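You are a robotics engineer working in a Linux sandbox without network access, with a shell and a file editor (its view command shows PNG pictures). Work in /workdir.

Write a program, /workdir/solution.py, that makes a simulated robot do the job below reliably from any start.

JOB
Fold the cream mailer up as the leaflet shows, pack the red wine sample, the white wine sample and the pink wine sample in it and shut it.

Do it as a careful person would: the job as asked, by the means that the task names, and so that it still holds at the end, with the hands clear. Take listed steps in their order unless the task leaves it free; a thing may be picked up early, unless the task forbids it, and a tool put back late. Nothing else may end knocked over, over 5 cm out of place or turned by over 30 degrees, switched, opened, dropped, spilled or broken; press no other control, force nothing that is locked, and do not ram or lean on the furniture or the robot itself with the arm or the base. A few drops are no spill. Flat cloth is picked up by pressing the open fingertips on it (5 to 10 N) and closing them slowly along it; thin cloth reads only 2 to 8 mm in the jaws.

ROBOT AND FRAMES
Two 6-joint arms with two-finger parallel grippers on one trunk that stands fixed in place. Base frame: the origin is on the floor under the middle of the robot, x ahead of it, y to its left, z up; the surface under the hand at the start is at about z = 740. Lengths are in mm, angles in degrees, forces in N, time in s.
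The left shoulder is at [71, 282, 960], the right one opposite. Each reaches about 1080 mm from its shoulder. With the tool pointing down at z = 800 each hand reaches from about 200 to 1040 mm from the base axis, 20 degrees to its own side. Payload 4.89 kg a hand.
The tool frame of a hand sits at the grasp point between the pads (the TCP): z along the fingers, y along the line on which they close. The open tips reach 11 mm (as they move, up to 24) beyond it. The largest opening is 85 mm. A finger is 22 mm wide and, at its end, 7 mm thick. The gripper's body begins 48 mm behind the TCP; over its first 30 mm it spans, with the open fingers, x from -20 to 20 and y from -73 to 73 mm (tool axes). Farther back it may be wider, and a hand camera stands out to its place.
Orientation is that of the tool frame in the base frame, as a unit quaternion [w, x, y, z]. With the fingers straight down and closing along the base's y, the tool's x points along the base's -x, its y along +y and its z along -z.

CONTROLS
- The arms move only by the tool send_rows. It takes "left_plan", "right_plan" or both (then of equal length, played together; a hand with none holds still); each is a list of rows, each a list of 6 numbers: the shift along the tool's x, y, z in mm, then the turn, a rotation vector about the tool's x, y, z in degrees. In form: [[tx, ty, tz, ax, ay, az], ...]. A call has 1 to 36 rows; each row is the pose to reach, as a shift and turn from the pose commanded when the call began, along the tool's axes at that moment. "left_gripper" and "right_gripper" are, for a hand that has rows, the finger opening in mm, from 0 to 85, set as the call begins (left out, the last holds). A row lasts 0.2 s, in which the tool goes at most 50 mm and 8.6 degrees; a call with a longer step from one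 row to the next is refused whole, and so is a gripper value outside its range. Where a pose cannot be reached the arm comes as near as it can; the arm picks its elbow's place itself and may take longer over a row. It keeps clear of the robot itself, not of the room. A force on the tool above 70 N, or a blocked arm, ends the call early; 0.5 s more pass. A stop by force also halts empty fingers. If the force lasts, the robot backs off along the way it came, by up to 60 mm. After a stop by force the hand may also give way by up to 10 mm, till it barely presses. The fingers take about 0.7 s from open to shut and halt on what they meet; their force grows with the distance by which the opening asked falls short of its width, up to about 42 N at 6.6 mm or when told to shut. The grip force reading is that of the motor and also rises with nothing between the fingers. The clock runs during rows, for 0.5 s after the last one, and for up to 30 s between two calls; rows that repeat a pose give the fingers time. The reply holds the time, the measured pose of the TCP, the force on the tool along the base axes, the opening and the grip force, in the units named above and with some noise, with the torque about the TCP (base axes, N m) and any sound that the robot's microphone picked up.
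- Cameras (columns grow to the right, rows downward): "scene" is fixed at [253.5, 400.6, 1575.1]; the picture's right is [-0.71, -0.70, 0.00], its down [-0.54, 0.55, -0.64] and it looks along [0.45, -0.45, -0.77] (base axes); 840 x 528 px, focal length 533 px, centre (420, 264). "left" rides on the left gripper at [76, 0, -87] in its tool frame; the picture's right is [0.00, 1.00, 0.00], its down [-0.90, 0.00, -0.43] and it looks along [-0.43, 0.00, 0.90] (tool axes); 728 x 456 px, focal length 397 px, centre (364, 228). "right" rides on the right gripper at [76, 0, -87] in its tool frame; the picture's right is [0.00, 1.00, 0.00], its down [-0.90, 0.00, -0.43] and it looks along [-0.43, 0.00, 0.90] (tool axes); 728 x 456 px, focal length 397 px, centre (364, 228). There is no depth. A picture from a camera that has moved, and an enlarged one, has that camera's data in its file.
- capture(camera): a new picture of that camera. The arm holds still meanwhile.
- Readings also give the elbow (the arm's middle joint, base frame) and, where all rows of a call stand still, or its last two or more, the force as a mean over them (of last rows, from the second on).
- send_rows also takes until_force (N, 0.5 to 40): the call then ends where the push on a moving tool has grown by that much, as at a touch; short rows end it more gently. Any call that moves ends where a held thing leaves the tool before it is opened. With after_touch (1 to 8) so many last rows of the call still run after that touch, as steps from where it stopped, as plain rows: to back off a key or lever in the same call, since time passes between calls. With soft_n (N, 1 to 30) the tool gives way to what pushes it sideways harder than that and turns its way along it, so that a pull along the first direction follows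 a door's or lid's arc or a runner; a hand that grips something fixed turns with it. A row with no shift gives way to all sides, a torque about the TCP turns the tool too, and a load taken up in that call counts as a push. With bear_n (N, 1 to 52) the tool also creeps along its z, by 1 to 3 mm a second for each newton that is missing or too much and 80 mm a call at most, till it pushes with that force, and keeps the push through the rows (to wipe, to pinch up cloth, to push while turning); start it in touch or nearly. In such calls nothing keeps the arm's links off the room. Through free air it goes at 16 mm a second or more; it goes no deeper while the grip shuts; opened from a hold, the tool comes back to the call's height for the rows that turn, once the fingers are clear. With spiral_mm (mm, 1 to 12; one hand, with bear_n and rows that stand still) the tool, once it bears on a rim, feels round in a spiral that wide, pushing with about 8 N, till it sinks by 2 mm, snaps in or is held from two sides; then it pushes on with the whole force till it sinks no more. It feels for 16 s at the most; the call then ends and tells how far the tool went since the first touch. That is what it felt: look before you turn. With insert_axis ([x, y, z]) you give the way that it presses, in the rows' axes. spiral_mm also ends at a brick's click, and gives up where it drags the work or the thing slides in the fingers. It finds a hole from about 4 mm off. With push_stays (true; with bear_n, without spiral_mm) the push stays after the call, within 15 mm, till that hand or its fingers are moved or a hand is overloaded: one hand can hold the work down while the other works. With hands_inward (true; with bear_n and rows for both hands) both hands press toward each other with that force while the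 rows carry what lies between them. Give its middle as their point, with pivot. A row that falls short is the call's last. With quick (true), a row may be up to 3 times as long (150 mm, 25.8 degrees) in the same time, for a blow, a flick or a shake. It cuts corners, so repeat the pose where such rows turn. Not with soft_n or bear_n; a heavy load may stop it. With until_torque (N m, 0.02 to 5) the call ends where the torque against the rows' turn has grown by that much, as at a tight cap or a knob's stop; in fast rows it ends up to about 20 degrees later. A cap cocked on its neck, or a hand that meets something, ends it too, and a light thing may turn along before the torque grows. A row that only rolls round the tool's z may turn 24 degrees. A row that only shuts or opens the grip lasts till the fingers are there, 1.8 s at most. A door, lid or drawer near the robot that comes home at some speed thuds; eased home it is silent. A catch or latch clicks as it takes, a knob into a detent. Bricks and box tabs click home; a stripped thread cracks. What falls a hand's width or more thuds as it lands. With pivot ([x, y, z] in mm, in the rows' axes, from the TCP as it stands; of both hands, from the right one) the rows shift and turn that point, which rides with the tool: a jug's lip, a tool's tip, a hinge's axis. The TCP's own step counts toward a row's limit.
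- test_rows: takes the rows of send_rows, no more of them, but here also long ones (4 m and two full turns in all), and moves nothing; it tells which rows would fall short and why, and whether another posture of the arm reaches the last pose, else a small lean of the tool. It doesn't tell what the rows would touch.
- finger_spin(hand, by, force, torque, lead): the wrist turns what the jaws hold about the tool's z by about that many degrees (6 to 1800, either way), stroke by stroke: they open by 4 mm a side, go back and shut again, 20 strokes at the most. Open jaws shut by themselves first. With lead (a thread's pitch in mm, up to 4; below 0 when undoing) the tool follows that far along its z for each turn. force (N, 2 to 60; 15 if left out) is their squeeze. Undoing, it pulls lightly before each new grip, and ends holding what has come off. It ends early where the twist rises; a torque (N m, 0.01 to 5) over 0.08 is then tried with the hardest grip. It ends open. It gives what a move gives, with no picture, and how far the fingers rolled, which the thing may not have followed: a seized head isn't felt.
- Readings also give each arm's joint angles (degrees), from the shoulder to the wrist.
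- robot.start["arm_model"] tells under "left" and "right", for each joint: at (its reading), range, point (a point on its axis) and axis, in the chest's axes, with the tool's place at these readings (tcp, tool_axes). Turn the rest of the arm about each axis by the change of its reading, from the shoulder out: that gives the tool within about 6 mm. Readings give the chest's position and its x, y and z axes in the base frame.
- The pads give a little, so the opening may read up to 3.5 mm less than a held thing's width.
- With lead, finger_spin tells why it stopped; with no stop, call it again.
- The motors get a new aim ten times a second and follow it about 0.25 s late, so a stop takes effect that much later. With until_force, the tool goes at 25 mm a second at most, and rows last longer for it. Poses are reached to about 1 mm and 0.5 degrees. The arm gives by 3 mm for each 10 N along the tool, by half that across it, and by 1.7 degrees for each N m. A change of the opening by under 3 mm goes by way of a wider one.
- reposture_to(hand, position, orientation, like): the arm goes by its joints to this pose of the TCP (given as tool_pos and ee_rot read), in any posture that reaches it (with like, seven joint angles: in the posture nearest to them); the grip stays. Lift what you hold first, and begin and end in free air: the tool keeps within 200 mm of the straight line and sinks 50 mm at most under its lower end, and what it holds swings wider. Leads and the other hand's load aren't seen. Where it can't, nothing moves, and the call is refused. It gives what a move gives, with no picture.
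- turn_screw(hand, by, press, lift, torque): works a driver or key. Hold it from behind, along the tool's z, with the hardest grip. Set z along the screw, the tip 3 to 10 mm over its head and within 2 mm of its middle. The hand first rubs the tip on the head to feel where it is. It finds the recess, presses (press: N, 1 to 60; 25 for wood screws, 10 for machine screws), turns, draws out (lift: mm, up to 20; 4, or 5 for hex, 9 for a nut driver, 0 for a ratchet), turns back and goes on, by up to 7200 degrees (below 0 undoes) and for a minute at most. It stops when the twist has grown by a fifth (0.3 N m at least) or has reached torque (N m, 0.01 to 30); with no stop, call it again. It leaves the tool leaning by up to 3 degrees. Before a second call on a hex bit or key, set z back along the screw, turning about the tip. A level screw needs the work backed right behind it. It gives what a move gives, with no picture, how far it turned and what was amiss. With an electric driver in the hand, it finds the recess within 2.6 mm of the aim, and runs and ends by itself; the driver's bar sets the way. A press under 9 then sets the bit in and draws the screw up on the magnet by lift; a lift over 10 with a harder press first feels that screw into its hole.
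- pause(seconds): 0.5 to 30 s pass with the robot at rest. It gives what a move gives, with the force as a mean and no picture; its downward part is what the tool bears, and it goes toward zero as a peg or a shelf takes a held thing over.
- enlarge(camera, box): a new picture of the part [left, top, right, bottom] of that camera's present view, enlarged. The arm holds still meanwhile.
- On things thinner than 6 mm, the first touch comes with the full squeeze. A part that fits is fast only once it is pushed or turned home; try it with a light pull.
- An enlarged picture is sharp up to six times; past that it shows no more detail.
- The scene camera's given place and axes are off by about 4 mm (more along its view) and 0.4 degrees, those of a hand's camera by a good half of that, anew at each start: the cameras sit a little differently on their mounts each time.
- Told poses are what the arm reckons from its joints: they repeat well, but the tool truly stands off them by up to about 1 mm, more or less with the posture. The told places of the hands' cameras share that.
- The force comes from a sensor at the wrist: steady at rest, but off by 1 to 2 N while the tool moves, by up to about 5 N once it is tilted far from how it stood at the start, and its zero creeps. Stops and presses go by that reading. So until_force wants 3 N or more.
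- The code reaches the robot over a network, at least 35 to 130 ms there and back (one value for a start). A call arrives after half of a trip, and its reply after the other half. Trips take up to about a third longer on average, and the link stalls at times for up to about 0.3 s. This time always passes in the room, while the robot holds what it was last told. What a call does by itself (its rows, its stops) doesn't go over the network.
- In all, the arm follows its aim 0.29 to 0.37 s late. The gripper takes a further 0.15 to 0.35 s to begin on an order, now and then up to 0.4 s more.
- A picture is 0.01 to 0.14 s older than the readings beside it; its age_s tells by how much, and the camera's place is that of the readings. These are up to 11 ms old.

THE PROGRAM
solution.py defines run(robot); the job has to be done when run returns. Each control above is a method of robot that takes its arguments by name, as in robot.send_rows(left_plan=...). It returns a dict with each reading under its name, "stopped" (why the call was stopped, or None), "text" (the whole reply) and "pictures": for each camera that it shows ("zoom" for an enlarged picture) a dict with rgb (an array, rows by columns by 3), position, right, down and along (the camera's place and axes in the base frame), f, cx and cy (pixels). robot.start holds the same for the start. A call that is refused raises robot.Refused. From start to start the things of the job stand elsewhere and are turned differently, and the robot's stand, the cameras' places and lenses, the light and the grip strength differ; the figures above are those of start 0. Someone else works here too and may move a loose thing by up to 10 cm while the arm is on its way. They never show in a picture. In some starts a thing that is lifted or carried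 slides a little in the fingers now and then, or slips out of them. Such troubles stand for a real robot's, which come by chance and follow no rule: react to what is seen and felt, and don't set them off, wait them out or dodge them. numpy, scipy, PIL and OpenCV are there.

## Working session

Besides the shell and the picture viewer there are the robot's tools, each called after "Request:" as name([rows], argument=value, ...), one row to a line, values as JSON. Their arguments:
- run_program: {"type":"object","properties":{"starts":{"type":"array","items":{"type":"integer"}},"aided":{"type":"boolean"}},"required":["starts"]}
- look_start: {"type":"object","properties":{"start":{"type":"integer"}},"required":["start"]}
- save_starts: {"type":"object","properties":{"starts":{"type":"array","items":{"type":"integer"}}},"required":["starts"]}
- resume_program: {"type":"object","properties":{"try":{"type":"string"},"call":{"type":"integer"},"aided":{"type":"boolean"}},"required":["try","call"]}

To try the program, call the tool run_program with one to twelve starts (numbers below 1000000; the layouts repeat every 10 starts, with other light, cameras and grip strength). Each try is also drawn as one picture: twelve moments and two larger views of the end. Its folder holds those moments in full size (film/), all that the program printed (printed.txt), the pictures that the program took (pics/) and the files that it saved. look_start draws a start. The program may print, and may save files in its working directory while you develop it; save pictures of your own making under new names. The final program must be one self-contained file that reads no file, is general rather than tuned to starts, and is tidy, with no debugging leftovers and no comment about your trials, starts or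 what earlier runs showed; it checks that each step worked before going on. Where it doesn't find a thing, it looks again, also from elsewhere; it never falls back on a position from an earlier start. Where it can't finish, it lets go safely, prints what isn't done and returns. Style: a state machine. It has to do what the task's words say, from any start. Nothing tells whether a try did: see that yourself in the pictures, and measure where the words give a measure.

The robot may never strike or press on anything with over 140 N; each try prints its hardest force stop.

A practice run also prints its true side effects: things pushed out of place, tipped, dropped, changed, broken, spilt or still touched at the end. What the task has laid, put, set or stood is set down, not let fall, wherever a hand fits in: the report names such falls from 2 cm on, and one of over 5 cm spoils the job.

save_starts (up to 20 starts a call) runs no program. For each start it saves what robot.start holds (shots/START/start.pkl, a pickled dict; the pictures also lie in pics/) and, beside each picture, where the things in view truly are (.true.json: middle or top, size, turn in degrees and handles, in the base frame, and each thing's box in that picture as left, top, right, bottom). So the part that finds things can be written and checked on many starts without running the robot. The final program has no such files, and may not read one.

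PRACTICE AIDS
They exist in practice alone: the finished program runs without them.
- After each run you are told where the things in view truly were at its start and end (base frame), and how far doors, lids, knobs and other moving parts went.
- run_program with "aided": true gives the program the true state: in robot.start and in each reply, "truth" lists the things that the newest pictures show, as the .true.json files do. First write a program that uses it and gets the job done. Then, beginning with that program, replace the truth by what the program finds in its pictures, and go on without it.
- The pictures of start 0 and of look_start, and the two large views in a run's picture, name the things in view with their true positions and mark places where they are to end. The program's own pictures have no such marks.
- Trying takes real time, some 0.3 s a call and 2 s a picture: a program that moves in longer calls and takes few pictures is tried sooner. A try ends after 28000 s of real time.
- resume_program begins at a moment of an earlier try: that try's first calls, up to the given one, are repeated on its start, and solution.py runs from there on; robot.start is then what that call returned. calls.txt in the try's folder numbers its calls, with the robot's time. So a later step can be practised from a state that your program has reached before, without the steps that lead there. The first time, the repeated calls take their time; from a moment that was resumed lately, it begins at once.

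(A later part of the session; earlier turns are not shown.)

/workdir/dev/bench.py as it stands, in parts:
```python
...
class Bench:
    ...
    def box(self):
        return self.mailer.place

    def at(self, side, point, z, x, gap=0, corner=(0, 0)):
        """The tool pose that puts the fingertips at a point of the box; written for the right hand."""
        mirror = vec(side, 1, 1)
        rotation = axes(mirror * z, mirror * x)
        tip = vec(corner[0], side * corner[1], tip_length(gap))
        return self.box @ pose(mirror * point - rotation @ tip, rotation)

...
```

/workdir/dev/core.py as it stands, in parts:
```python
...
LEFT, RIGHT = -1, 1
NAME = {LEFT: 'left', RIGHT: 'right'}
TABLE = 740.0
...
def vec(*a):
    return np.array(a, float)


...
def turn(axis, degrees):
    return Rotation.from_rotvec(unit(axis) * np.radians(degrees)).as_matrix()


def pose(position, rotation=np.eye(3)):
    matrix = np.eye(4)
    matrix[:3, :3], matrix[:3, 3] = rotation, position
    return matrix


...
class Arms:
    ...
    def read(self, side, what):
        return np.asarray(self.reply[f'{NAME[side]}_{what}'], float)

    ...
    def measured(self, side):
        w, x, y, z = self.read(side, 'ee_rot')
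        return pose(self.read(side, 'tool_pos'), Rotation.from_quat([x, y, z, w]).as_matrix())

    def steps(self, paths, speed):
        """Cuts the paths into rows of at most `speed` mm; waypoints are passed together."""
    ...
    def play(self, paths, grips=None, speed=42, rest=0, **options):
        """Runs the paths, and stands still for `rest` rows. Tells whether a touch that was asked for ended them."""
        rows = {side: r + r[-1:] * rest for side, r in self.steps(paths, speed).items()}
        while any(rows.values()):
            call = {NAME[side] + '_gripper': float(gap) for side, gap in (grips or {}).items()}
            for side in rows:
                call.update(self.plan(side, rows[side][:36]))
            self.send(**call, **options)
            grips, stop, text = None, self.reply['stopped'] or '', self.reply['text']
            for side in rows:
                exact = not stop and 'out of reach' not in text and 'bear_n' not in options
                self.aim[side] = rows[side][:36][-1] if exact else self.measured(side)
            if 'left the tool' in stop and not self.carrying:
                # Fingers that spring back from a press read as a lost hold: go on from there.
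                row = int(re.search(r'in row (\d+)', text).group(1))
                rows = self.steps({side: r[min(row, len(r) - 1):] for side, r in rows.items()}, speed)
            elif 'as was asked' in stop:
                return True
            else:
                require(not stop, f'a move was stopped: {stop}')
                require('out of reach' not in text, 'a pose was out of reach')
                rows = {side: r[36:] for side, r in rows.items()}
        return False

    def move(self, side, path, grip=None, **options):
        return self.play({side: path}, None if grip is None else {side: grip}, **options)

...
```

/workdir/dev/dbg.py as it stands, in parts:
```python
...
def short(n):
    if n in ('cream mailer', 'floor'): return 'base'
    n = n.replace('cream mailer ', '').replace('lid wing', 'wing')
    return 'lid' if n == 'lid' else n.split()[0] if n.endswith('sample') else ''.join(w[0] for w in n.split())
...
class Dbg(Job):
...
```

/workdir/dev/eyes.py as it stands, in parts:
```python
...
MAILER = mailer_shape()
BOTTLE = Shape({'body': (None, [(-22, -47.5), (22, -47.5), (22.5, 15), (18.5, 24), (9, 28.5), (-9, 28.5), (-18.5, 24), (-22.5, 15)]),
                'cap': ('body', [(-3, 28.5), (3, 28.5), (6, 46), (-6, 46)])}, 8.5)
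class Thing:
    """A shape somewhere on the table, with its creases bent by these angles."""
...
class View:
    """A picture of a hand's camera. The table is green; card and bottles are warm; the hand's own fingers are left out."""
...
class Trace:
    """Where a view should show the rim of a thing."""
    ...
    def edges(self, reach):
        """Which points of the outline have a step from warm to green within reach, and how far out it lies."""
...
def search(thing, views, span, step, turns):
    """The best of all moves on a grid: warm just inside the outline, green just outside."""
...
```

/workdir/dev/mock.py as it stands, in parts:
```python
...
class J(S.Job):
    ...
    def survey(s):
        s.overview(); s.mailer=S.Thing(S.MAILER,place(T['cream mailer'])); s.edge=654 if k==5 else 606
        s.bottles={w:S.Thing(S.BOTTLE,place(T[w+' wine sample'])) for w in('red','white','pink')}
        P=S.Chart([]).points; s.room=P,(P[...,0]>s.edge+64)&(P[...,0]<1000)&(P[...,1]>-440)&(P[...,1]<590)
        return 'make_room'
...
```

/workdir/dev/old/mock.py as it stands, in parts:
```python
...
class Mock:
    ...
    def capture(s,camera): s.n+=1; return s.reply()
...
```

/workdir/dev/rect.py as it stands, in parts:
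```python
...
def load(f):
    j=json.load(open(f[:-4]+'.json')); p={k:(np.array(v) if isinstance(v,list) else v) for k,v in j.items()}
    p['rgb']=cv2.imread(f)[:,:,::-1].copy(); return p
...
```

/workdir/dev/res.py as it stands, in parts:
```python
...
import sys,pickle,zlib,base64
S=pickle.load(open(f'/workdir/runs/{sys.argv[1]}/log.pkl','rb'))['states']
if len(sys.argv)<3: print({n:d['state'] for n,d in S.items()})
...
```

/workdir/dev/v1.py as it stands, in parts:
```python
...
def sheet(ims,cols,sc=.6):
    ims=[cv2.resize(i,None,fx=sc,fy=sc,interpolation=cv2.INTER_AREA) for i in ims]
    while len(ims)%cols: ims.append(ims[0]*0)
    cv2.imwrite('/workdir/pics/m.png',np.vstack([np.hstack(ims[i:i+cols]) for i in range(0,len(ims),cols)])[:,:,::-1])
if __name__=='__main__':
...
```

View /workdir/runs/029_start3/film.png

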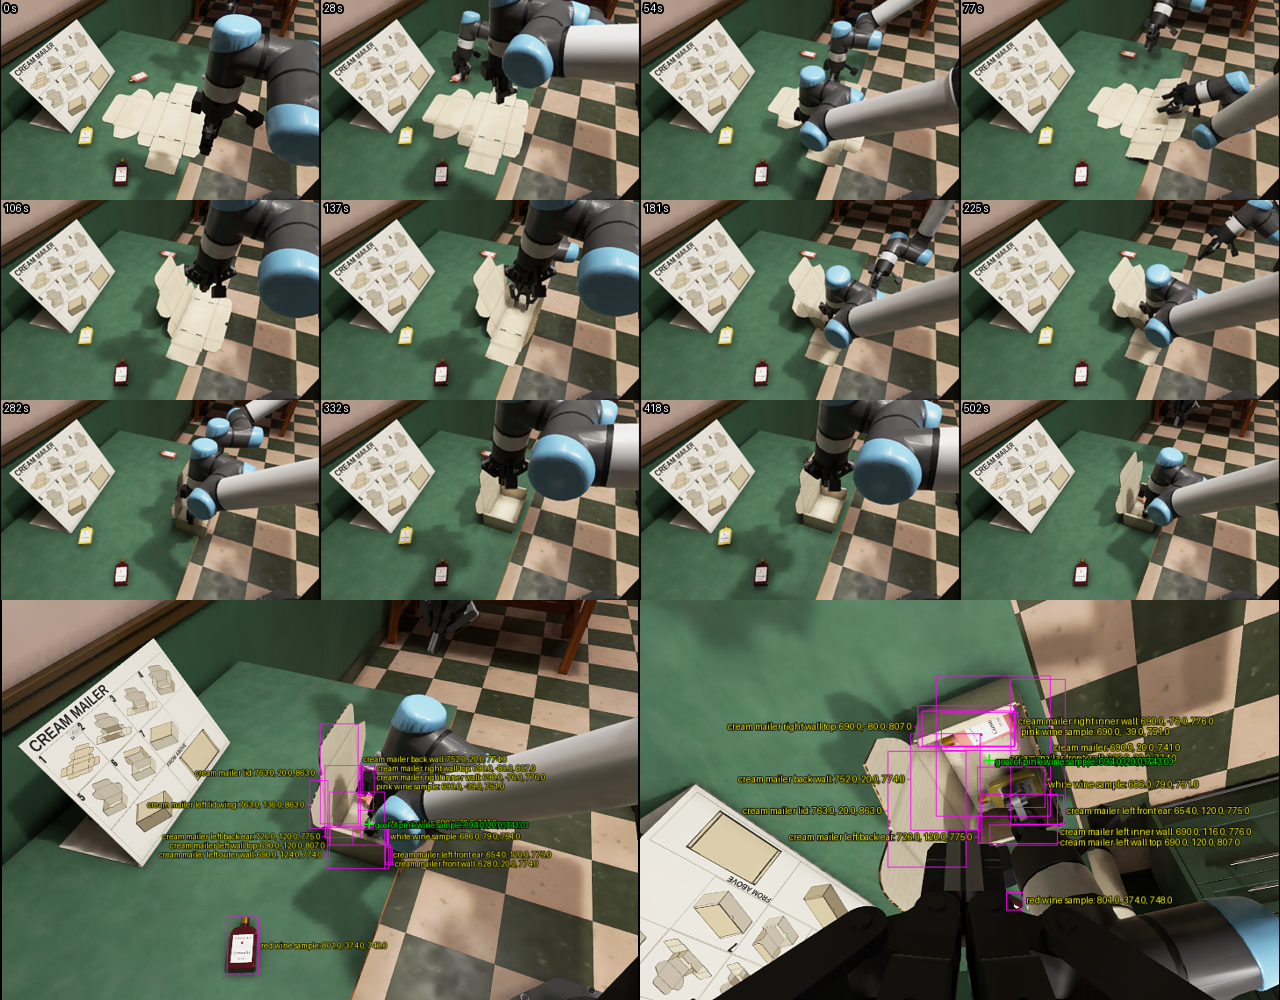

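```bash
cd /workdir/dev; cat > tr.py <<'E'
"""tr.py run from to"""
import sys,re,glob
d=glob.glob(f'/workdir/runs/{sys.argv[1]}*')[0]
for l in open(d+'/trace.txt'):
    m=re.match(r'#(\d+)',l)
    if not m or not int(sys.argv[2])<=int(m.group(1))<=int(sys.argv[3]): continue
    l=l.rstrip()
    if ' | ' in l:
        h,a,b=l.split(' | ',2); g=re.match(r'(.*? g[\d.]+)(.*)',b); b,x=g.groups()
        l=h+' '+' | '.join(p for p in(a,b) if '*' in p or len(sys.argv)>4)+x.replace('; the commanded pose is now the measured one','')
    print(re.sub(r'\[ +','[',re.sub(' +',' ',l))[:230])
E
python3 tr.py 029_start3 164 212; python3 tr.py 029_start3 226 278 | grep -v "observe s"
```

```text
#165 observe s338 2.5s box [682.5 20.1] -90.0 err [-7.5 0.1] 0.0 bw=76/85 fw=89/86 lbe=90/90 lfe=90/90 lid=7/-0 liw=99/101 low=88/90 lw=1/0 lwt=80/79 rbe=90/90 rfe=90/90 riw=99/100 row=89/90 rw=2/1 rwt=80/80 tf=4/-0
#165 == pack (630 s real)
#170 t=338 pick l*[-301.1 2.2 303.2] F[-0.5 0.2 0.4] g0.0
#171 t=341 pick l*[-277.6 319.5 112.3] F[-1.2 0. 0.7] g66.3
#173 t=343 pick l*[-278.7 319.1 41.2] F[-0.7 0.2 0.4] g66.3
#175 t=345 pick l*[-281.5 317.9 35.3] F[-0.7 0. 0.7] g66.3
#176 t=346 pick l*[-281.4 317.7 13.2] F[-1. -0.1 1. ] g66.3
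#177 t=348 pick l*[-280.2 318.3 9.2] F[-0.6 0.1 3.1] g45.9
#178 t=350 pick l*[-280.2 318.1 30.5] F[-1. 0.1 0.1] g45.9
#179 t=351 lay l*[-280.9 315.4 25.2] F[-1.5 0.1 -1.5] g0.0 ['stopped in row 3 (left hand): the held thing left the tool']
#179 !! SETBACK a move was stopped: stopped in row 3 (left hand): the held thing left the tool; the commanded pose is now the measured one ['fetch', 'lay', 'move', 'play']
#180 t=353 withdraw l*[-298.3 303.4 216.1] F[-0.9 0.1 0.1] g0.0 ['left hand out of reach, approached as far as the arm can: row 9 (row 9: joint 3 at its end (1 is at the shoulder); short by 13.0 mm and 0.0 degrees)']
#181 t=354 withdraw l*[-303.2 298.7 235.6] F[-0.6 0.1 0.4] g0.0 ['left hand out of reach, approached as far as the arm can: row 2 (row 2: joint 3 at its end (1 is at the shoulder); short by 20.0 mm and 0.0 degrees)']
#182 t=356 withdraw l*[-308. 294.5 254.1] F[-0.8 -0.2 0.3] g0.0 ['left hand out of reach, approached as far as the arm can: row 2 (row 2: joint 3 at its end (1 is at the shoulder); short by 20.0 mm and 0.0 degrees)']
#183 t=357 withdraw l*[-313. 289.5 272.5] F[-0.8 -0.1 0.4] g0.0 ['left hand out of reach, approached as far as the arm can: row 2 (row 2: joint 3 at its end (1 is at the shoulder); short by 21.0 mm and 0.0 degrees)']
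#184 t=360 observe l*[-189.6 -30. 310.9] F[-0.8 0.2 0.5] g0.0 | r*[190.1 -30.2 309.7] F[-0.7 0.6 0.4] g0.0
#186 observe s363 0.9s box [684. 20.2] -89.9 err [-6. 0.2] 0.1 bw=76/83 fw=88/83 lbe=90/90 lfe=90/90 lid=7/-0 liw=99/101 low=87/90 lw=2/0 lwt=80/79 rbe=90/90 rfe=90/90 riw=99/100 row=89/90 rw=4/1 rwt=80/80 tf=3/-0
#186 == pack (669 s real)
#189 t=364 pick l*[-300.4 -0.1 300.1] F[-0.3 0.5 0.3] g0.0
#190 t=366 pick l*[-362.6 113.7 109.2] F[-0.8 0.1 0.6] g66.0
#192 t=369 pick l*[-359.7 114.4 37. ] F[-1.1 0.4 0.8] g66.0
#193 !! SETBACK the red wine is not where it was ['fetch']
#194 t=373 withdraw l*[-375.3 107.5 282.7] F[-0.8 -0.2 0. ] g66.0
#195 t=375 observe l*[-189.7 -29.7 310.4] F[-1.2 0.2 0.3] g0.0 | r*[189.9 -30.8 309.7] F[-0.5 0. 0.7] g0.0
#197 observe s337 1.4s box [683.6 20.1] -90.0 err [-6.4 0.1] 0.0 bw=76/83 fw=88/83 lbe=90/90 lfe=90/90 lid=7/-0 liw=99/101 low=87/90 lw=2/0 lwt=80/79 rbe=90/90 rfe=90/90 riw=99/100 row=88/90 rw=4/1 rwt=80/80 tf=3/-0
#197 == pack (694 s real)
#200 t=380 pick r*[300.2 -0.8 299.7] F[-0.2 0.6 -0.5] g0.0
#201 t=382 pick r*[381.6 230. 109.8] F[-0.2 0.3 -0.1] g66.0
#203 t=384 pick r*[380.3 228.5 38.4] F[-0.1 0.8 0.3] g66.0
#205 t=386 pick r*[380.2 228.7 32. ] F[0.3 0.4 -0.1] g66.0
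#206 t=388 pick r*[380.2 228.8 9.9] F[0.4 0.7 0.1] g66.0
#207 t=390 pick r*[380.1 229.7 5.9] F[0. 0.7 0.2] g45.9
#208 t=391 pick r*[380.1 229.3 27.9] F[-0.6 1. -1.4] g45.9
#209 t=394 lay r*[267.2 40.3 26.3] F[0.4 0.7 -0.8] g0.0 ['stopped in row 10 (right hand): the held thing left the tool']
#209 !! SETBACK a move was stopped: stopped in row 10 (right hand): the held thing left the tool; the commanded pose is now the measured one ['fetch', 'lay', 'move', 'play']
#210 t=396 withdraw r*[266.6 22.9 277.8] F[0. 0.2 -0.5] g0.0
#211 t=399 observe l*[-190. -29.5 310.4] F[-1.5 0.2 0.8] g0.0 | r*[189.1 -29.7 310.8] F[-0.1 0.7 -0.4] g0.0
#228 t=423 pick l*[-300.2 -0.2 300.3] F[-0.9 0.3 0.3] g0.0
#229 t=426 pick l*[-280.7 316.6 107.7] F[-1. -0.3 0.6] g66.7
#231 t=428 pick l*[-281.5 314.8 35.9] F[-0.7 0. 0.7] g66.7
#233 t=430 pick l*[-284.2 313.6 29.8] F[-0.8 0.2 0.6] g66.7
#234 t=431 pick l*[-284.1 313.8 7.8] F[-0.9 0.3 0.5] g66.7
#235 t=434 pick l*[-283.4 314.3 3.5] F[-0.8 0. 0.4] g45.9
#236 t=435 pick l*[-283.5 314.1 25.1] F[-0.6 -0.1 -0.6] g45.9
#237 t=438 lay l*[-238.8 -7.2 30.7] F[-0.8 0.3 -0.3] g45.9
#240 t=441 lay l*[-28.5 -10.5 21. ] F[-0.4 0.4 -0.2] g45.9
#241 t=443 release l*[-28.6 -10.2 8.4] F[-1. -0.1 -0.4] g45.9
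#242 t=445 release l*[-28.6 -10.4 9.4] F[-1. 0.2 0.3] g52.1
#243 t=446 lay l*[-28.8 -10.6 36.2] F[-0.8 0.3 -0.1] g52.1
#244 t=448 nudge l*[11.2 -2.7 31.1] F[-0.8 0. 0.2] g0.0
#245 t=449 nudge l*[11.3 -3.1 8.8] F[-0.6 0.3 0.5] g0.0
#246 t=451 nudge l*[-20.7 -3.1 8.9] F[-1. 0. 0.1] g0.0
#247 t=454 leave_box l*[-148.9 -6.2 200.8] F[-0.8 0.2 0. ] g0.0
#248 t=456 observe l*[-190.1 -29.9 310.7] F[-0.8 -0.3 0.2] g0.0 | r*[188.8 -29.9 311.5] F[-0.5 0.1 -0.1] g0.0
#250 truth [('white', array([-58.7, 2.2, 11. ]), 1)]
#250 == pack (815 s real)
#250 truth [('white', array([-58.7, 2.2, 11. ]), 1)]
#250 == pack (815 s real)
#253 t=461 pick r*[299.2 -0.5 301.8] F[-0.4 0.8 -0.4] g0.0
#254 t=463 pick r*[343.9 171.4 111.2] F[0.2 0.5 -0.3] g66.3
#256 t=465 pick r*[342.8 171.6 39.1] F[-0.1 0.9 0.1] g66.3
#258 t=467 pick r*[342.9 171.5 33.4] F[-0.4 0.4 0. ] g66.3
#259 t=468 pick r*[343. 171.3 11.8] F[-0.2 0.4 0.2] g66.3
#260 t=470 pick r*[343. 172.2 7.6] F[-0.1 0.9 -0.3] g45.9
#261 t=472 pick r*[343. 172.6 30. ] F[0.1 0.7 -1.2] g45.9
#262 t=475 lay r*[239.3 -4.3 31.9] F[-0.2 1.1 -1.2] g45.9
#265 t=478 lay r*[28.8 -3.3 22.1] F[-0.3 0.9 -1.2] g45.9
#266 t=480 release r*[28.5 -3.1 10.6] F[-0.5 1.1 1.1] g45.9
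#267 t=482 release r*[28.9 -3.7 10.9] F[-0.5 0.7 0.3] g52.1
#268 t=483 lay r*[28.8 -3.7 37.2] F[-0.2 0.9 -0.7] g52.1
#269 t=485 nudge r*[-10.8 -1.3 31.9] F[0.3 0.2 -0.5] g0.0
#270 t=486 nudge r*[-11.1 -1.1 10. ] F[0.1 0.5 0.1] g0.0
#271 t=488 nudge r*[21.6 -1.4 10.5] F[-0.1 0.6 -0.3] g0.0
#272 t=491 leave_box r*[149.2 -4.7 202.1] F[-0.5 0.2 0. ] g0.0
#273 t=493 observe l*[-189.5 -29.6 310.2] F[-1.2 0. 1.2] g0.0 | r*[188.4 -30.4 312.1] F[-0.6 1.3 -0.3] g0.0
#275 truth [('white', array([-58.1, 1.3, 11. ]), 1), ('pink', array([59.9, 5.3, 11. ]), 4)]
#275 == pack (871 s real)
#276 t=498 pack l*[-44.1 -1.9 100.4] F[-0.5 -0.3 0.2] g0.0
#277 t=500 nudge l*[-44. -1.7 31.3] F[-0.4 -0.1 0.2] g0.0
#278 t=502 nudge l*[-43.7 -2.1 22.1] F[-0.9 0.8 1.5] g0.0 ["stopped in row 1 (left hand): the force on the tool changed by as much as was asked; the commanded pose now lies on the row's line, as far along as th"]
#278 !! SETBACK the fingers came down on a bottle ['nudge']
```

```bash
cd /workdir/dev; cat > vv.py <<'E'
"""offline access to logged views"""
import sys,pickle,glob,time; sys.path.insert(0,'/workdir/dev')
for f in('core','eyes','bench','st','pk','job'): exec(open(f'/workdir/dev/{f}.py').read())
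from rect import load
np.set_printoptions(precision=1,suppress=True,linewidth=220)
def short(n):
    if n in ('cream mailer', 'floor'): return 'base'
    n = n.replace('cream mailer ', '').replace('lid wing', 'wing')
    return 'lid' if n == 'lid' else n.split()[0] if n.endswith('sample') else ''.join(w[0] for w in n.split())
LONG={short(n):n for n in MAILER.creases}
class Run:
    def __init__(s,name):
        s.dir=glob.glob(f'/workdir/runs/{name}*')[0]; s.d=pickle.load(open(s.dir+'/log.pkl','rb')); s.shots={x['n']:x for x in s.d['shots']}; s.log=s.d['log']; s.edge=s.d['edge']; s.name=name
    def view(s,n):
        x=s.shots[n]; v=View(x['side'],load(f"{s.dir}/pics/{n:03d}_{NAME[x['side']]}.png"),x['tool'],x['gap']); v.camera=v.told@x['mount']; v.n=n; return v
    def place(s,t): return pose((*t['centre'][:2],TABLE),turn(Z,t['yaw']))
    def mailer(s,n):
        T=s.shots[n]['truth']; return Thing(MAILER,s.place(T['base']),{LONG[k]:t['now'] for k,t in T.items() if k in LONG and 'now' in t})
    def bottle(s,n,w):
        t=s.shots[n]['truth'][w]; return Thing(BOTTLE,pose((0,0,t['centre'][2]-748.4))@s.place(t))
def show(view,*things,zoom=1,box=None):
    im=np.uint8(np.clip(view.rgb,0,255)); im=cv2.resize(im,None,fx=zoom,fy=zoom,interpolation=cv2.INTER_CUBIC)
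    for thing in things:
        t=Trace(view,thing); f,o=t.edges(6)
        for p,s,ol,ff,oo in zip(t.pixels,t.seen,t.outline,f,o):
            if s: cv2.circle(im,tuple(np.round((p+.5)*zoom-.5).astype(int).tolist()),2 if ol else 1,(0,0,255) if ff and abs(oo)<2.5 else (255,0,0) if ol else (255,0,255),-1)
    if box: im=im[int(box[1]*zoom):int(box[3]*zoom),int(box[0]*zoom):int(box[2]*zoom)].copy()
    cv2.putText(im,str(getattr(view,'n','')),(4,16),0,.55,(255,255,0),2)
    return im
def sheet(ims,cols,sc=1):
    ims=[cv2.resize(i,None,fx=sc,fy=sc,interpolation=cv2.INTER_AREA) for i in ims]
    while len(ims)%cols: ims.append(ims[0]*0)
    cv2.imwrite('/workdir/pics/m.png',np.vstack([np.hstack(ims[i:i+cols]) for i in range(0,len(ims),cols)])[:,:,::-1])
E
python3 - <<'E'
from vv import *
R=Run('029_start3'); print([(l['views']) for l in R.log])
sheet([show(R.view(n),R.mailer(275),zoom=2,box=(170,40,560,380)) for n in(274,275)]+[show(R.view(n),zoom=2,box=(170,40,560,380)) for n in(274,275)],2)
E
```

```text
[[25, 26], [36, 37], [55, 56], [68, 69], [84, 85], [100, 101], [113, 114], [126, 127], [147], [164, 165], [185, 186], [196, 197], [212, 213], [224, 225], [249, 250], [274, 275]]Traceback (most recent call last):
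  File "<stdin>", line 3, in <module>
  File "/workdir/dev/vv.py", line 15, in view
    x=s.shots[n]; v=View(x['side'],load(f"{s.dir}/pics/{n:03d}_{NAME[x['side']]}.png"),x['tool'],x['gap']); v.camera=v.told@x['mount']; v.n=n; return v
                                   ~~~~^^^^^^^^^^^^^^^^^^^^^^^^^^^^^^^^^^^^^^^^^^^^^^^
  File "/workdir/dev/rect.py", line 3, in load
    j=json.load(open(f[:-4]+'.json')); p={k:(np.array(v) if isinstance(v,list) else v) for k,v in j.items()}
                ~~~~^^^^^^^^^^^^^^^^
FileNotFoundError: [Errno 2] No such file or directory: '/workdir/runs/029_start3/pics/274_left.json'
```

View /workdir/pics/m.png

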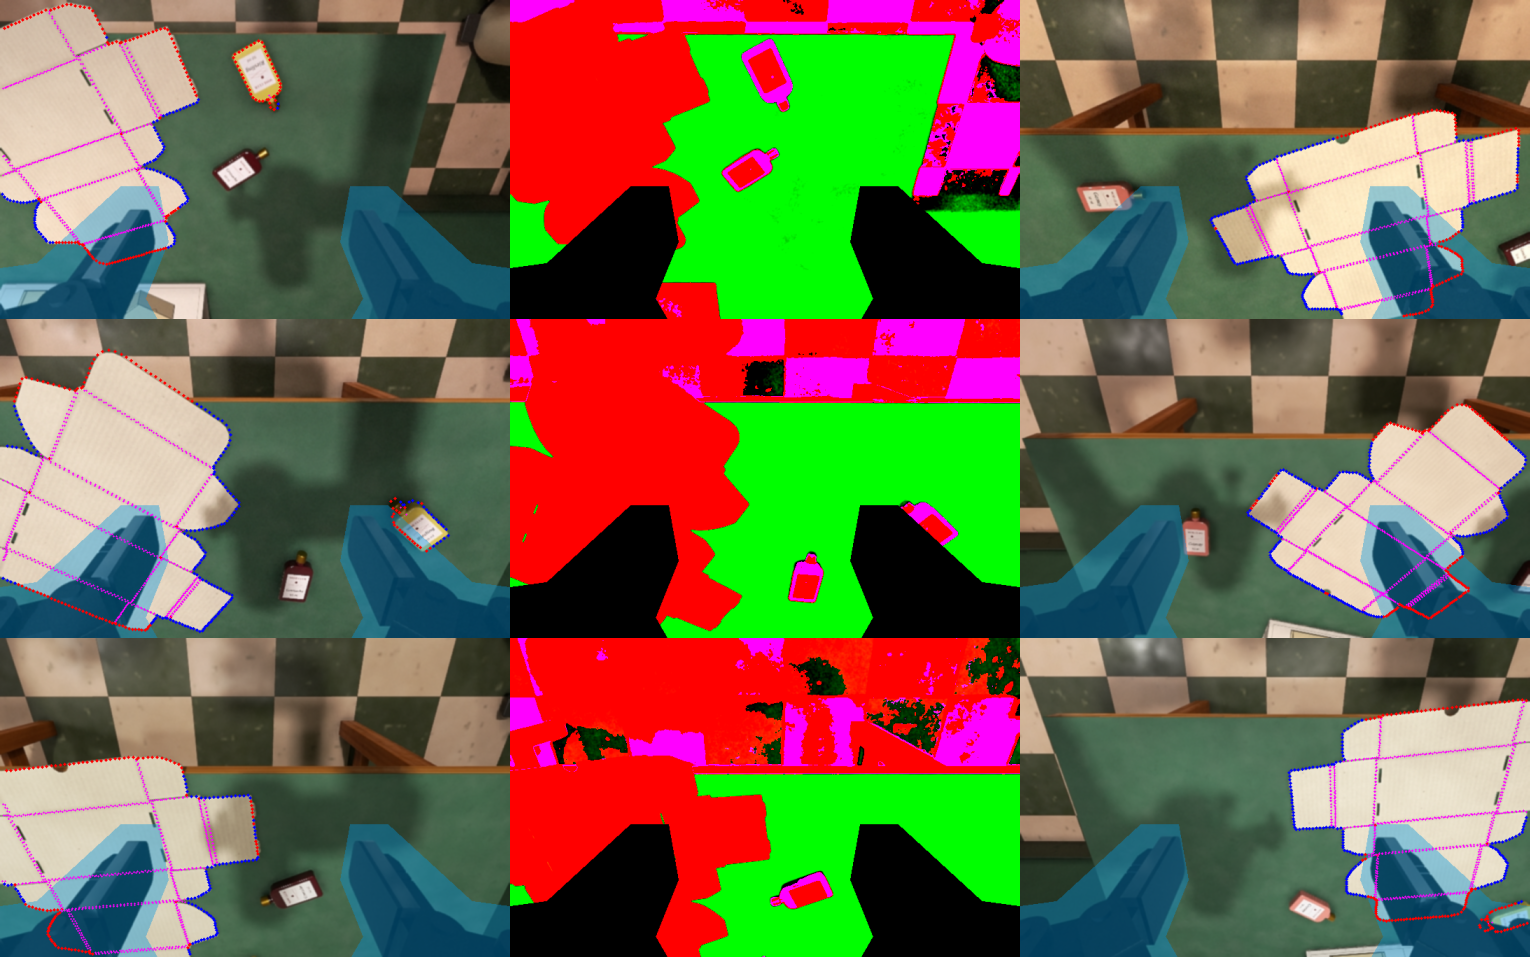

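```bash
cd /workdir/runs; for k in 3 0 5 9; do ls 029_start$k/pics | grep png | sed 's/.png//; s/_left/l/; s/_right/r/; s/_scene/s/' | tr '\n' ' '; echo; done; ls -la 029_start3; df -h /workdir | tail -1
```

```text
000l 000r 000s 002l 003r 005l 007r 009l 010r 015r 018r 031l 032r 034l 035r 044l 045r 070l 071r 073l 086l 087r 089l 106l 107r 109r 125l 126r 128r 140l 141r 143l 155l 156r 158l 179r 198l 199r 206l 208l 220l 221r 226l 228l 232l 233r 238r 240r 249l 250r 252l 253r 255l 256r 258l 259r 262l 263r 268l 270l 276l 277r 288l 289r 294r 297r 303r 304l 315l 316r 
000l 000r 000s 002l 003r 005l 006r 009l 010r 015l 016r 019l 020r 022l 023r 028r 031r 035l 036r 038l 039r 042l 043r 046l 047r 049l 050r 059l 060r 085l 086r 088l 101l 102r 104l 120l 121r 123r 139l 140r 142r 154l 155r 157l 169l 170r 172l 192r 211l 212r 218l 219r 
000l 000r 000s 002l 003r 005l 006r 009l 010r 013l 014r 016l 017r 028l 029r 031l 032r 043l 044r 046l 047r 058l 059r 061l 062r 071l 072r 096l 097r 100l 112l 113r 116l 131l 132r 135r 150l 151r 153r 165l 166r 168l 180l 181r 183l 204r 222l 223r 228r 230r 234l 235r 240l 242l 248l 249r 260l 261r 269l 270r 278l 279r 296l 298l 309l 310r 315l 317l 320l 321r 323l 324r 326l 327r 330l 331r 333l 334r 339r 341r 344l 345r 351l 353l 359l 360r 371l 372r 
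000l 000r 000s 002l 003r 006l 007r 009l 010r 015r 018r 031l 032r 034l 035r 046l 047r 049l 050r 061l 062r 064l 065r 075l 076r 079l 080r 088l 089r 113l 114r 116l 129l 130r 132l 147l 148r 151r 166l 167r 169r 181l 182r 184l 195l 196r 198l 219r 237l 238r 245l 246r 251l 253l 260l 261r 271l 272r 280l 281r 289l 290r 295l 297l 303l 304r 315l 316r 323l 324r 330l 331r 
total 2228
drwxr-xr-x  4 agent agent    4096 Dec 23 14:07 .
drwxr-xr-x 35 agent agent    4096 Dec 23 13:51 ..
-rw-r--r--  1 agent agent    5813 Jan  1  1970 calls.txt
drwxr-xr-x  2 agent agent    4096 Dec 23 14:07 film
-rw-r--r--  1 agent agent 1625850 Jan  1  1970 film.png
-rw-r--r--  1 agent agent  517676 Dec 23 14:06 log.pkl
drwxr-xr-x  2 agent agent    4096 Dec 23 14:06 pics
-rw-r--r--  1 agent agent    5077 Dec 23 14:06 printed.txt
-rw-r--r--  1 agent agent   68444 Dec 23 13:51 solution.py
-rw-r--r--  1 agent agent   28940 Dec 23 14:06 trace.txt
/dev/vda        252G  2.0G   80G   3% /
```

```bash
cd /workdir/runs; head -12 029_start3/calls.txt | tr '\n' ';'; tail -2 029_start3/calls.txt; cd ../dev; python3 - <<'E'
s=open('vv.py').read()
s=s.replace("s.name=name\n","s.name=name\n        F=sorted(f for f in glob.glob(s.dir+'/pics/*.png') if 'scene' not in f); F=F[len(F)-len(s.shots):]; s.files=dict(zip(sorted(s.shots),F))\n")
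s=s.replace("""load(f"{s.dir}/pics/{n:03d}_{NAME[x['side']]}.png")""","load(s.files[n])")
open('vv.py','w').write(s)
E
python3 - <<'E'
from vv import *
R=Run('029_start3'); print(all(NAME[R.shots[n]['side']] in f for n,f in R.files.items()))
sheet([show(R.view(n),R.mailer(275),zoom=2,box=(170,40,560,380)) for n in(274,275)]+[show(R.view(n),zoom=2,box=(170,40,560,380)) for n in(274,275)],2)
E
```

```text
1 1.8 s send_rows;2 1.9 s capture;3 2.1 s capture;4 4.9 s send_rows;5 5.0 s capture;6 5.2 s capture;7 9.2 s send_rows;8 9.3 s capture;9 9.5 s capture;10 15.2 s test_rows;11 17.2 s send_rows;12 20.0 s send_rows;277 500.1 s send_rows
278 501.7 s send_rows
True
```

View /workdir/pics/m.png

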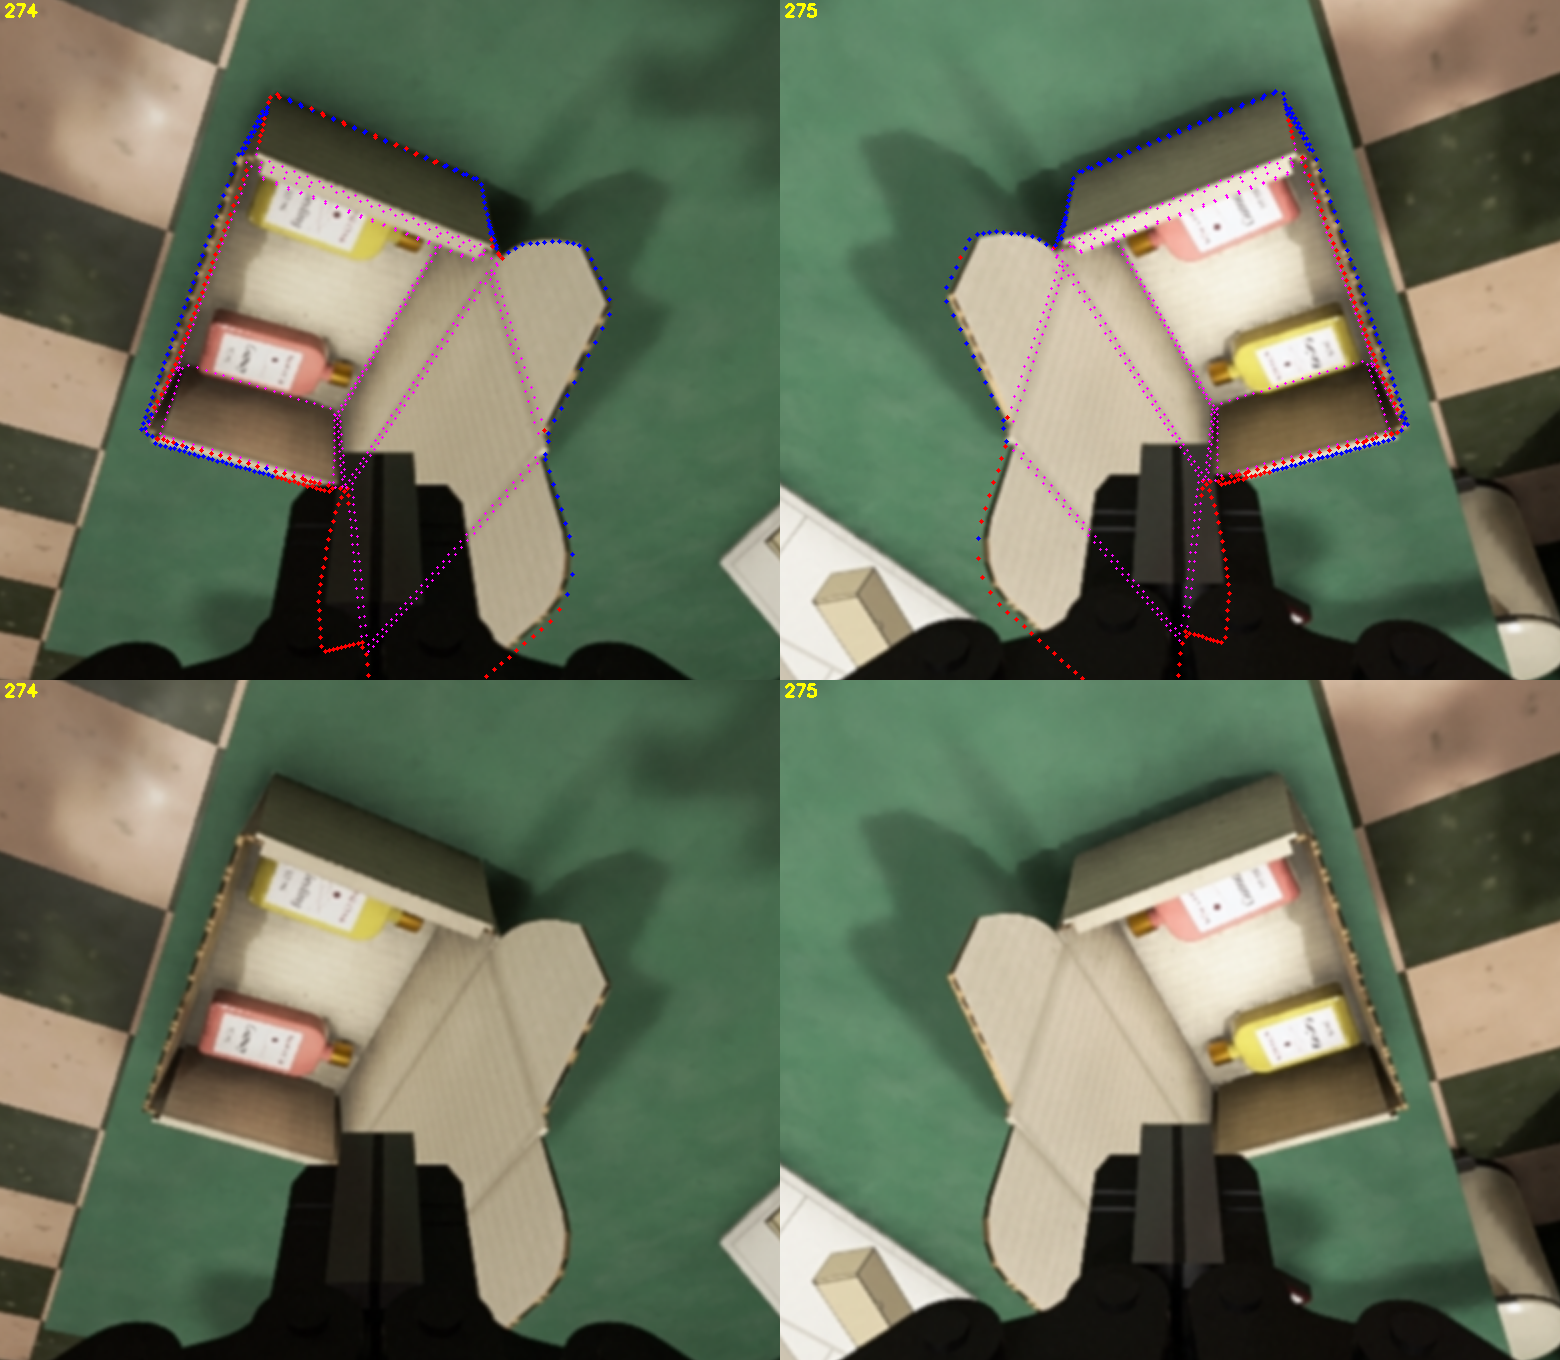

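```bash
cd /workdir/dev; python3 tr.py 029_start9 164 208; for k in 3 0 5; do grep "seat_walls\|lock_wall\|heard" ../runs/029_start$k/trace.txt | grep "heard\|g9\|g1[0-3]" | sed 's/| l.*g[0-9.]* \[/[/' | cut -c1-150|head -5; done
```

```text
#164 t=306 stand_walls r*[105.3 -0.7 141. ] F[0.4 0.2 0.5] g78.9
#166 t=307 stand_walls r*[105.1 0. 76.2] F[-0.1 0.2 0.3] g78.9
#167 t=308 stand_walls r*[105.1 0.5 68.6] F[0.5 0.1 5.1] g79.2
#168 t=310 stand_walls r*[104. 0.3 66.2] F[0. 0. 6.7] g66.4
#169 t=311 stand_walls r*[102.4 0.9 62.9] F[1.6 -0.5 6.2] g53.9
#170 t=313 stand_walls r*[100.8 0.7 60.1] F[1.9 0.1 4.8] g40.3
#171 t=314 stand_walls r*[99.4 0. 56. ] F[0.9 0.5 5.7] g28.1
#172 t=316 stand_walls r*[98.1 -0.1 52.3] F[0.9 -0.1 5.8] g18.3
#173 t=319 roll_wall l*[-220.7 1.1 30.5] F[0.8 -0.9 0.1] g52.5
#174 t=324 roll_wall l*[-83.3 1.2 69.4] F[-1.3 1.2 2.5] g52.8
#175 t=327 roll_wall l*[-82.4 0.3 27.8] F[0.1 -0.2 1.6] g52.8
#176 t=328 lock_wall l*[-82.2 0.7 21.4] F[-3.2 -0.3 3.2] g44.7
#177 t=330 lock_wall l*[-85.7 0.3 13.7] F[0. 0. 0.2] g36.5
#178 t=332 lock_wall l*[-87.7 0.5 9.8] F[1.1 0. -0.1] g30.7 ['stopped in row 3 (left hand): the held thing left the tool']
#179 t=333 lock_wall l*[-88.9 -0.3 9.5] F[1.5 -0.4 -0.8] g28.1
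#180 t=335 lock_wall l*[-93.1 -0.3 9.3] F[1.3 0.5 -0.5] g20.0
#181 t=336 lock_wall l*[-99.6 -0.2 9. ] F[-0.7 -0.1 -0.1] g9.3
#182 t=338 roll_inner_walls r*[190.2 -10.1 192.7] F[0.1 -0.2 -0.1] g18.0
#183 t=340 observe r*[190.1 -28.8 313.2] F[0.6 0.1 -0.9] g0.0
#184 observe s98 0.7s box [636.1 10.6] -90.7 err [-0.9 -0.4] -0.7 bw=84/84 fw=84/88 lbe=90/90 lfe=90/90 lid=2/-0 liw=99/110 low=95/90 lwt=80/71 rbe=82/80 rfe=82/84 riw=4/1 row=41/42
#185 t=344 roll_wall r*[220.4 0.4 35.1] F[0.4 1.4 -0.6] g51.6
#186 t=350 roll_wall r*[83.1 0.4 73.2] F[0.5 1.1 1.7] g51.9
#187 t=352 roll_wall r*[82.3 -0.3 32.6] F[0.8 -0.6 2.6] g51.9
#188 t=353 lock_wall r*[82.1 0.8 25.5] F[1. -1. 3.7] g44.4
#189 t=355 lock_wall r*[86. 0.4 18.1] F[2.3 0.3 1.5] g37.1
#190 t=357 lock_wall r*[89.7 0.5 15.4] F[3.3 -0.6 4.9] g28.1
#191 t=358 lock_wall r*[92.5 0.7 15.1] F[3.1 0.3 6.5] g22.9
#192 t=359 lock_wall r*[99.4 0.8 15.2] F[4. -0.2 5.8] g9.3
#193 t=361 carry_box l*[-101.3 53.4 9.7] F[-3.1 -0.3 -0.9] g9.3 | r*[99.2 56.2 15.2] F[1.2 -1.2 5.7] g9.3
#194 t=363 seat_walls l*[-98.2 0.2 10.1] F[-0.8 -0.7 -0.2] g29.9 | r*[97.4 0.1 13. ] F[-0.4 0.4 -0.1] g30.4
#195 t=365 seat_walls l*[-98.2 -0. 86.5] F[-0.3 -0.2 -0.5] g29.9 | r*[97.3 0.4 88.7] F[0.4 0.4 0.4] g30.4
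#196 t=366 seat_walls l*[-98.3 0.1 74.1] F[-0.2 -0.7 -0.1] g0.0 | r*[97.4 0.4 76.5] F[0.3 0.6 0.8] g0.0
#197 t=368 seat_walls l*[-97.9 0.5 69.4] F[-1.2 -3. 9.5] g0.0 | r*[97.1 0.2 68.7] F[-0.2 0.1 4. ] g0.0
#198 t=370 seat_walls l*[-98.2 -0.2 151.4] F[-0.3 0. -0.2] g0.0 | r*[97.7 -0.8 153. ] F[0.5 -0.3 0.4] g0.0
#199 t=373 observe l*[-190. -29.6 310.3] F[-0.2 -0.5 -0.3] g0.0 | r*[190. -30.6 312.4] F[-0.3 0.4 -0.4] g0.0
#201 observe s371 1.9s box [688. 9.] -89.9 err [-3. -1.] 0.1 bw=80/84 fw=88/86 lbe=90/90 lfe=90/90 lid=3/-0 liw=99/109 low=91/90 lw=0/0 lwt=80/69 rbe=90/90 rfe=90/90 riw=99/103 row=91/90 rw=4/1 rwt=80/76 tf=3/0
#201 == pack (751 s real)
#202 t=378 pack l*[-109.6 6.1 99.9] F[-0.6 -0.1 -0.3] g0.0
#203 t=380 nudge l*[-107.5 8. 62.8] F[-6.7 -12. 65.8] g0.0
#204 t=381 nudge l*[-107.3 8.5 64.1] F[-1.2 -0.1 5.7] g1.2 ['stops so far: 1, the hardest at 79 N', 'stopped in row 1 (left hand): the force on the tool passed its limit at 79 N (the readings are from after the stop); the commande
#204 !! SETBACK a move was stopped: stopped in row 1 (left hand): the force on the tool passed its limit at 79 N (the readings are from after the stop); the commanded pose is now the measured one ['nudge', 'move', 'play']
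#205 t=384 withdraw l*[-108.5 -8.8 273.7] F[-0.7 0. -0.6] g0.0 ['stops so far: 1, the hardest at 79 N']
#206 t=386 observe l*[-188.8 -28.7 307.9] F[0.1 -0.5 -0.3] g0.0 | r*[190.1 -31. 313.3] F[0.1 0.5 -0.4] g0.0 ['stops so far: 1, the hardest at 79 N']
#208 observe s227 1.1s box [695.2 -22.6] -88.4 err [-0.8 -0.6] -0.4 bw=83/83 fw=87/86 lbe=90/83 lfe=90/83 lid=1/-0 liw=107/65 low=51/50 lw=2/0 lwt=80/46 rbe=90/90 rfe=90/90 riw=99/103 row=92/90 rw=0/1 rwt=80/76 tf=2/-0
#208 == pack (772 s real)
#144 t=294 lock_wall | l*[-100.6    1.3   12.3] F[-3.3  0.3  7. ] g9.3 | r[97.1  1.3 53.3] F[ 0.2 -0.3  8.7] g17.7 
#151 t=312 lock_wall | l[-97.4  -1.9  12. ] F[-2.5  0.1  6.5] g9.3 | r*[84.4  0.9 23.3] F[ 6.2 -0.8  6. ] g45.9 
#152 t=314 lock_wall | l[-97.8  -1.9  12. ] F[-3.6 -0.1  7.3] g9.3 | r*[88.2  1.1 16.5] F[ 5.8 -1.1  5.7] g37.2 
#153 t=315 lock_wall ['stopped in row 3 (right hand): the held thing left the tool; the commanded pose is now the measured one']
#154 t=316 lock_wall | l[-99.8  -2.   12. ] F[-4.6  0.4  0.5] g9.3 | r*[90.6  0.7 11.9] F[5.5 1.3 4.8] g29.1 
#157 t=290 lock_wall | l*[-100.     0.8   11.1] F[-1.7  0.1  6.8] g9.2 | r[98.3  0.7 52.9] F[ 0.7 -0.8  6.3] g17.9 
#164 t=307 lock_wall | l[-98.3   0.2  10.9] F[-1.2  0.3  6.3] g9.2 | r*[84.2  0.6 22.8] F[ 5.  -0.8  3.9] g44.0 
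#165 t=308 lock_wall ['stopped in row 3 (right hand): the held thing left the tool; the commanded pose is now the measured one']
#166 t=310 lock_wall | l[-99.9  -0.1  10.9] F[-3.1  0.4  0.1] g9.2 | r*[87.2  1.  15.2] F[ 3.8 -0.8  2.9] g35.3 
#167 t=311 lock_wall | l[-100.4    0.    11. ] F[-4.8  0.4 -0.1] g9.2 | r*[90.3  1.1 13.9] F[ 3.  -0.7  9.7] g28.0 
#167 t=327 lock_wall | l*[-99.2   0.2  10.5] F[0.7 0.4 5.7] g9.2 | r[98.6  0.6 54.4] F[-1.5 -0.3  4.3] g17.2 
#174 t=344 lock_wall | l[-99.6  -2.2  10.5] F[-0.   0.4  2.9] g9.2 | r*[83.2  0.6 25.2] F[ 0.2 -0.3  3. ] g44.4 
#175 t=347 lock_wall | l[-100.    -1.9   10.3] F[-1.  -1.2  4.6] g9.2 | r*[86.8  0.8 17.4] F[-0.3 -0.2  0.1] g36.3 
#176 t=348 lock_wall | l[-100.4   -1.8   10.3] F[-2.5  0.7  4. ] g9.2 | r*[90.8  0.8 14.4] F[ 2.4 -1.1  3.3] g27.5 
#177 t=349 lock_wall | l[-100.5   -1.7   10.3] F[-2.6  0.2  3.1] g9.2 | r*[93.9  1.2 14.5] F[ 0.4 -1.2  5.4] g21.6 
```

```bash
cd /workdir/dev; grep -i "click\|heard\|sound" ../runs/029*/trace.txt | sed 's/|.*g[0-9.]* \[/[/' | cut -c1-200; echo; grep -i "click\|heard" ../runs/02[0-8]*/printed.txt | cut -c1-260 | head -12; for k in 3 0 5; do python3 tr.py 029_start$k 140 180 | grep "seat_walls" | sed -n 4p; done
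```

```text
../runs/029_start0/trace.txt:#174 t=323 seat_walls ['heard: click, click']
../runs/029_start5/trace.txt:#184 t=360 seat_walls ['heard: click, click']

../runs/021_start3/printed.txt:#27 t=205.0 (70) | l[-271.1  -60.5  210.8] F[-0.1  0.3  0. ] g22.3 | r[97.7  0.  49.5] F[-0.5 -0.3 -0.2] g18.3 ['heard: thud, thud']
../runs/023_start3/printed.txt:#24 t=228.9 (96) | l[-101.1   89.5   10.3] F[-4.7 -0.5  0.4] g9.3 | r[99.4 90.6 10.3] F[ 3.6 -1.   3.1] g9.3 ['heard: click, click']
../runs/023_start3/printed.txt:#28 t=235.4 (107) | l[-97.6  -0.8  68.4] F[-0.5 -0.4  7.5] g0.0 | r[96.3  0.4 68.1] F[ 0.3 -0.7  7. ] g0.0 ['heard: click, click']
#161 t=328 seat_walls l*[-98.6 1.2 68.9] F[-0.7 -0.1 5.5] g0.0 | r*[97.6 0.1 68. ] F[0.7 -0.9 9.3] g0.0
#174 t=323 seat_walls l*[-97.2 1. 68.6] F[-0. -0.2 5.1] g0.0 | r*[97.7 0.1 68.1] F[0.4 -2.5 9.9] g0.0 ['heard: click, click']
```

```bash
cd /workdir/dev; python3 - <<'E'
s=open('core.py').read()
old=s[s.index("            for side in rows:\n                exact"):s.index("            elif 'as was asked'")]
new='''            meant = {side: rows.get(side, [self.aim[side]]) for side in NAME if side in rows or side not in self.pressing}
            for side in meant if stop else rows:
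                exact = not stop and 'out of reach' not in text and 'bear_n' not in options
                self.aim[side] = meant[side][:36][-1] if exact else self.measured(side)
            if 'left the tool' in stop and not self.carrying:
                # Fingers that spring back from a press read as a lost hold: go on from there.
                row = int(re.search(r'in row (\\d+)', text).group(1))
                rows = self.steps({side: r[min(row, len(r) - 1):] for side, r in meant.items()}, speed)
'''
s=s.replace(old,new)
open('core.py','w').write(s)
E
cat > x1.py <<'E'
def run(robot):
    job = Dbg(robot); a = job.arms; s = job.spy
    s.capture(camera='scene'); s.capture(camera='left'); s.capture(camera='right')
    job.mailer = Thing(MAILER, pose((691, 10, TABLE), turn(Z, -90)))
    def st(tag):
        T = s.truth; r = a.reply
        print(tag, *[f"{n}={T[n]['now']}" for n in ('liw', 'lwt', 'riw', 'rwt', 'fw', 'bw') if n in T], a.read(LEFT, 'force'), a.read(RIGHT, 'force'), [l for l in r['text'].split('\n') if 'heard' in l])
    top = lambda side, h, v=0: job.at(side, vec(98, v, h), -Z, -Y)
    for side in NAME:
        for h in (66, 64, 62, 60, 58, 56, 54):
            a.move(side, [top(side, h)], speed=2, rest=2); st(f'{NAME[side]} {h}')
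            if a.read(side, 'force')[2] > 30: break
        a.move(side, [top(side, 74)], speed=4, rest=2); st('up')
    for side in NAME:
        for v in (-30, 30):
            a.move(side, [top(side, 74, v)]); a.move(side, [top(side, 60, v)], speed=2, rest=2); st(f'{NAME[side]} v{v}')
            a.move(side, [top(side, 74, v)], speed=4, rest=2); st('up')
E
./mk.sh core.py eyes.py bench.py st.py pk.py job.py dbg.py x1.py
```

```text
(no output)
```

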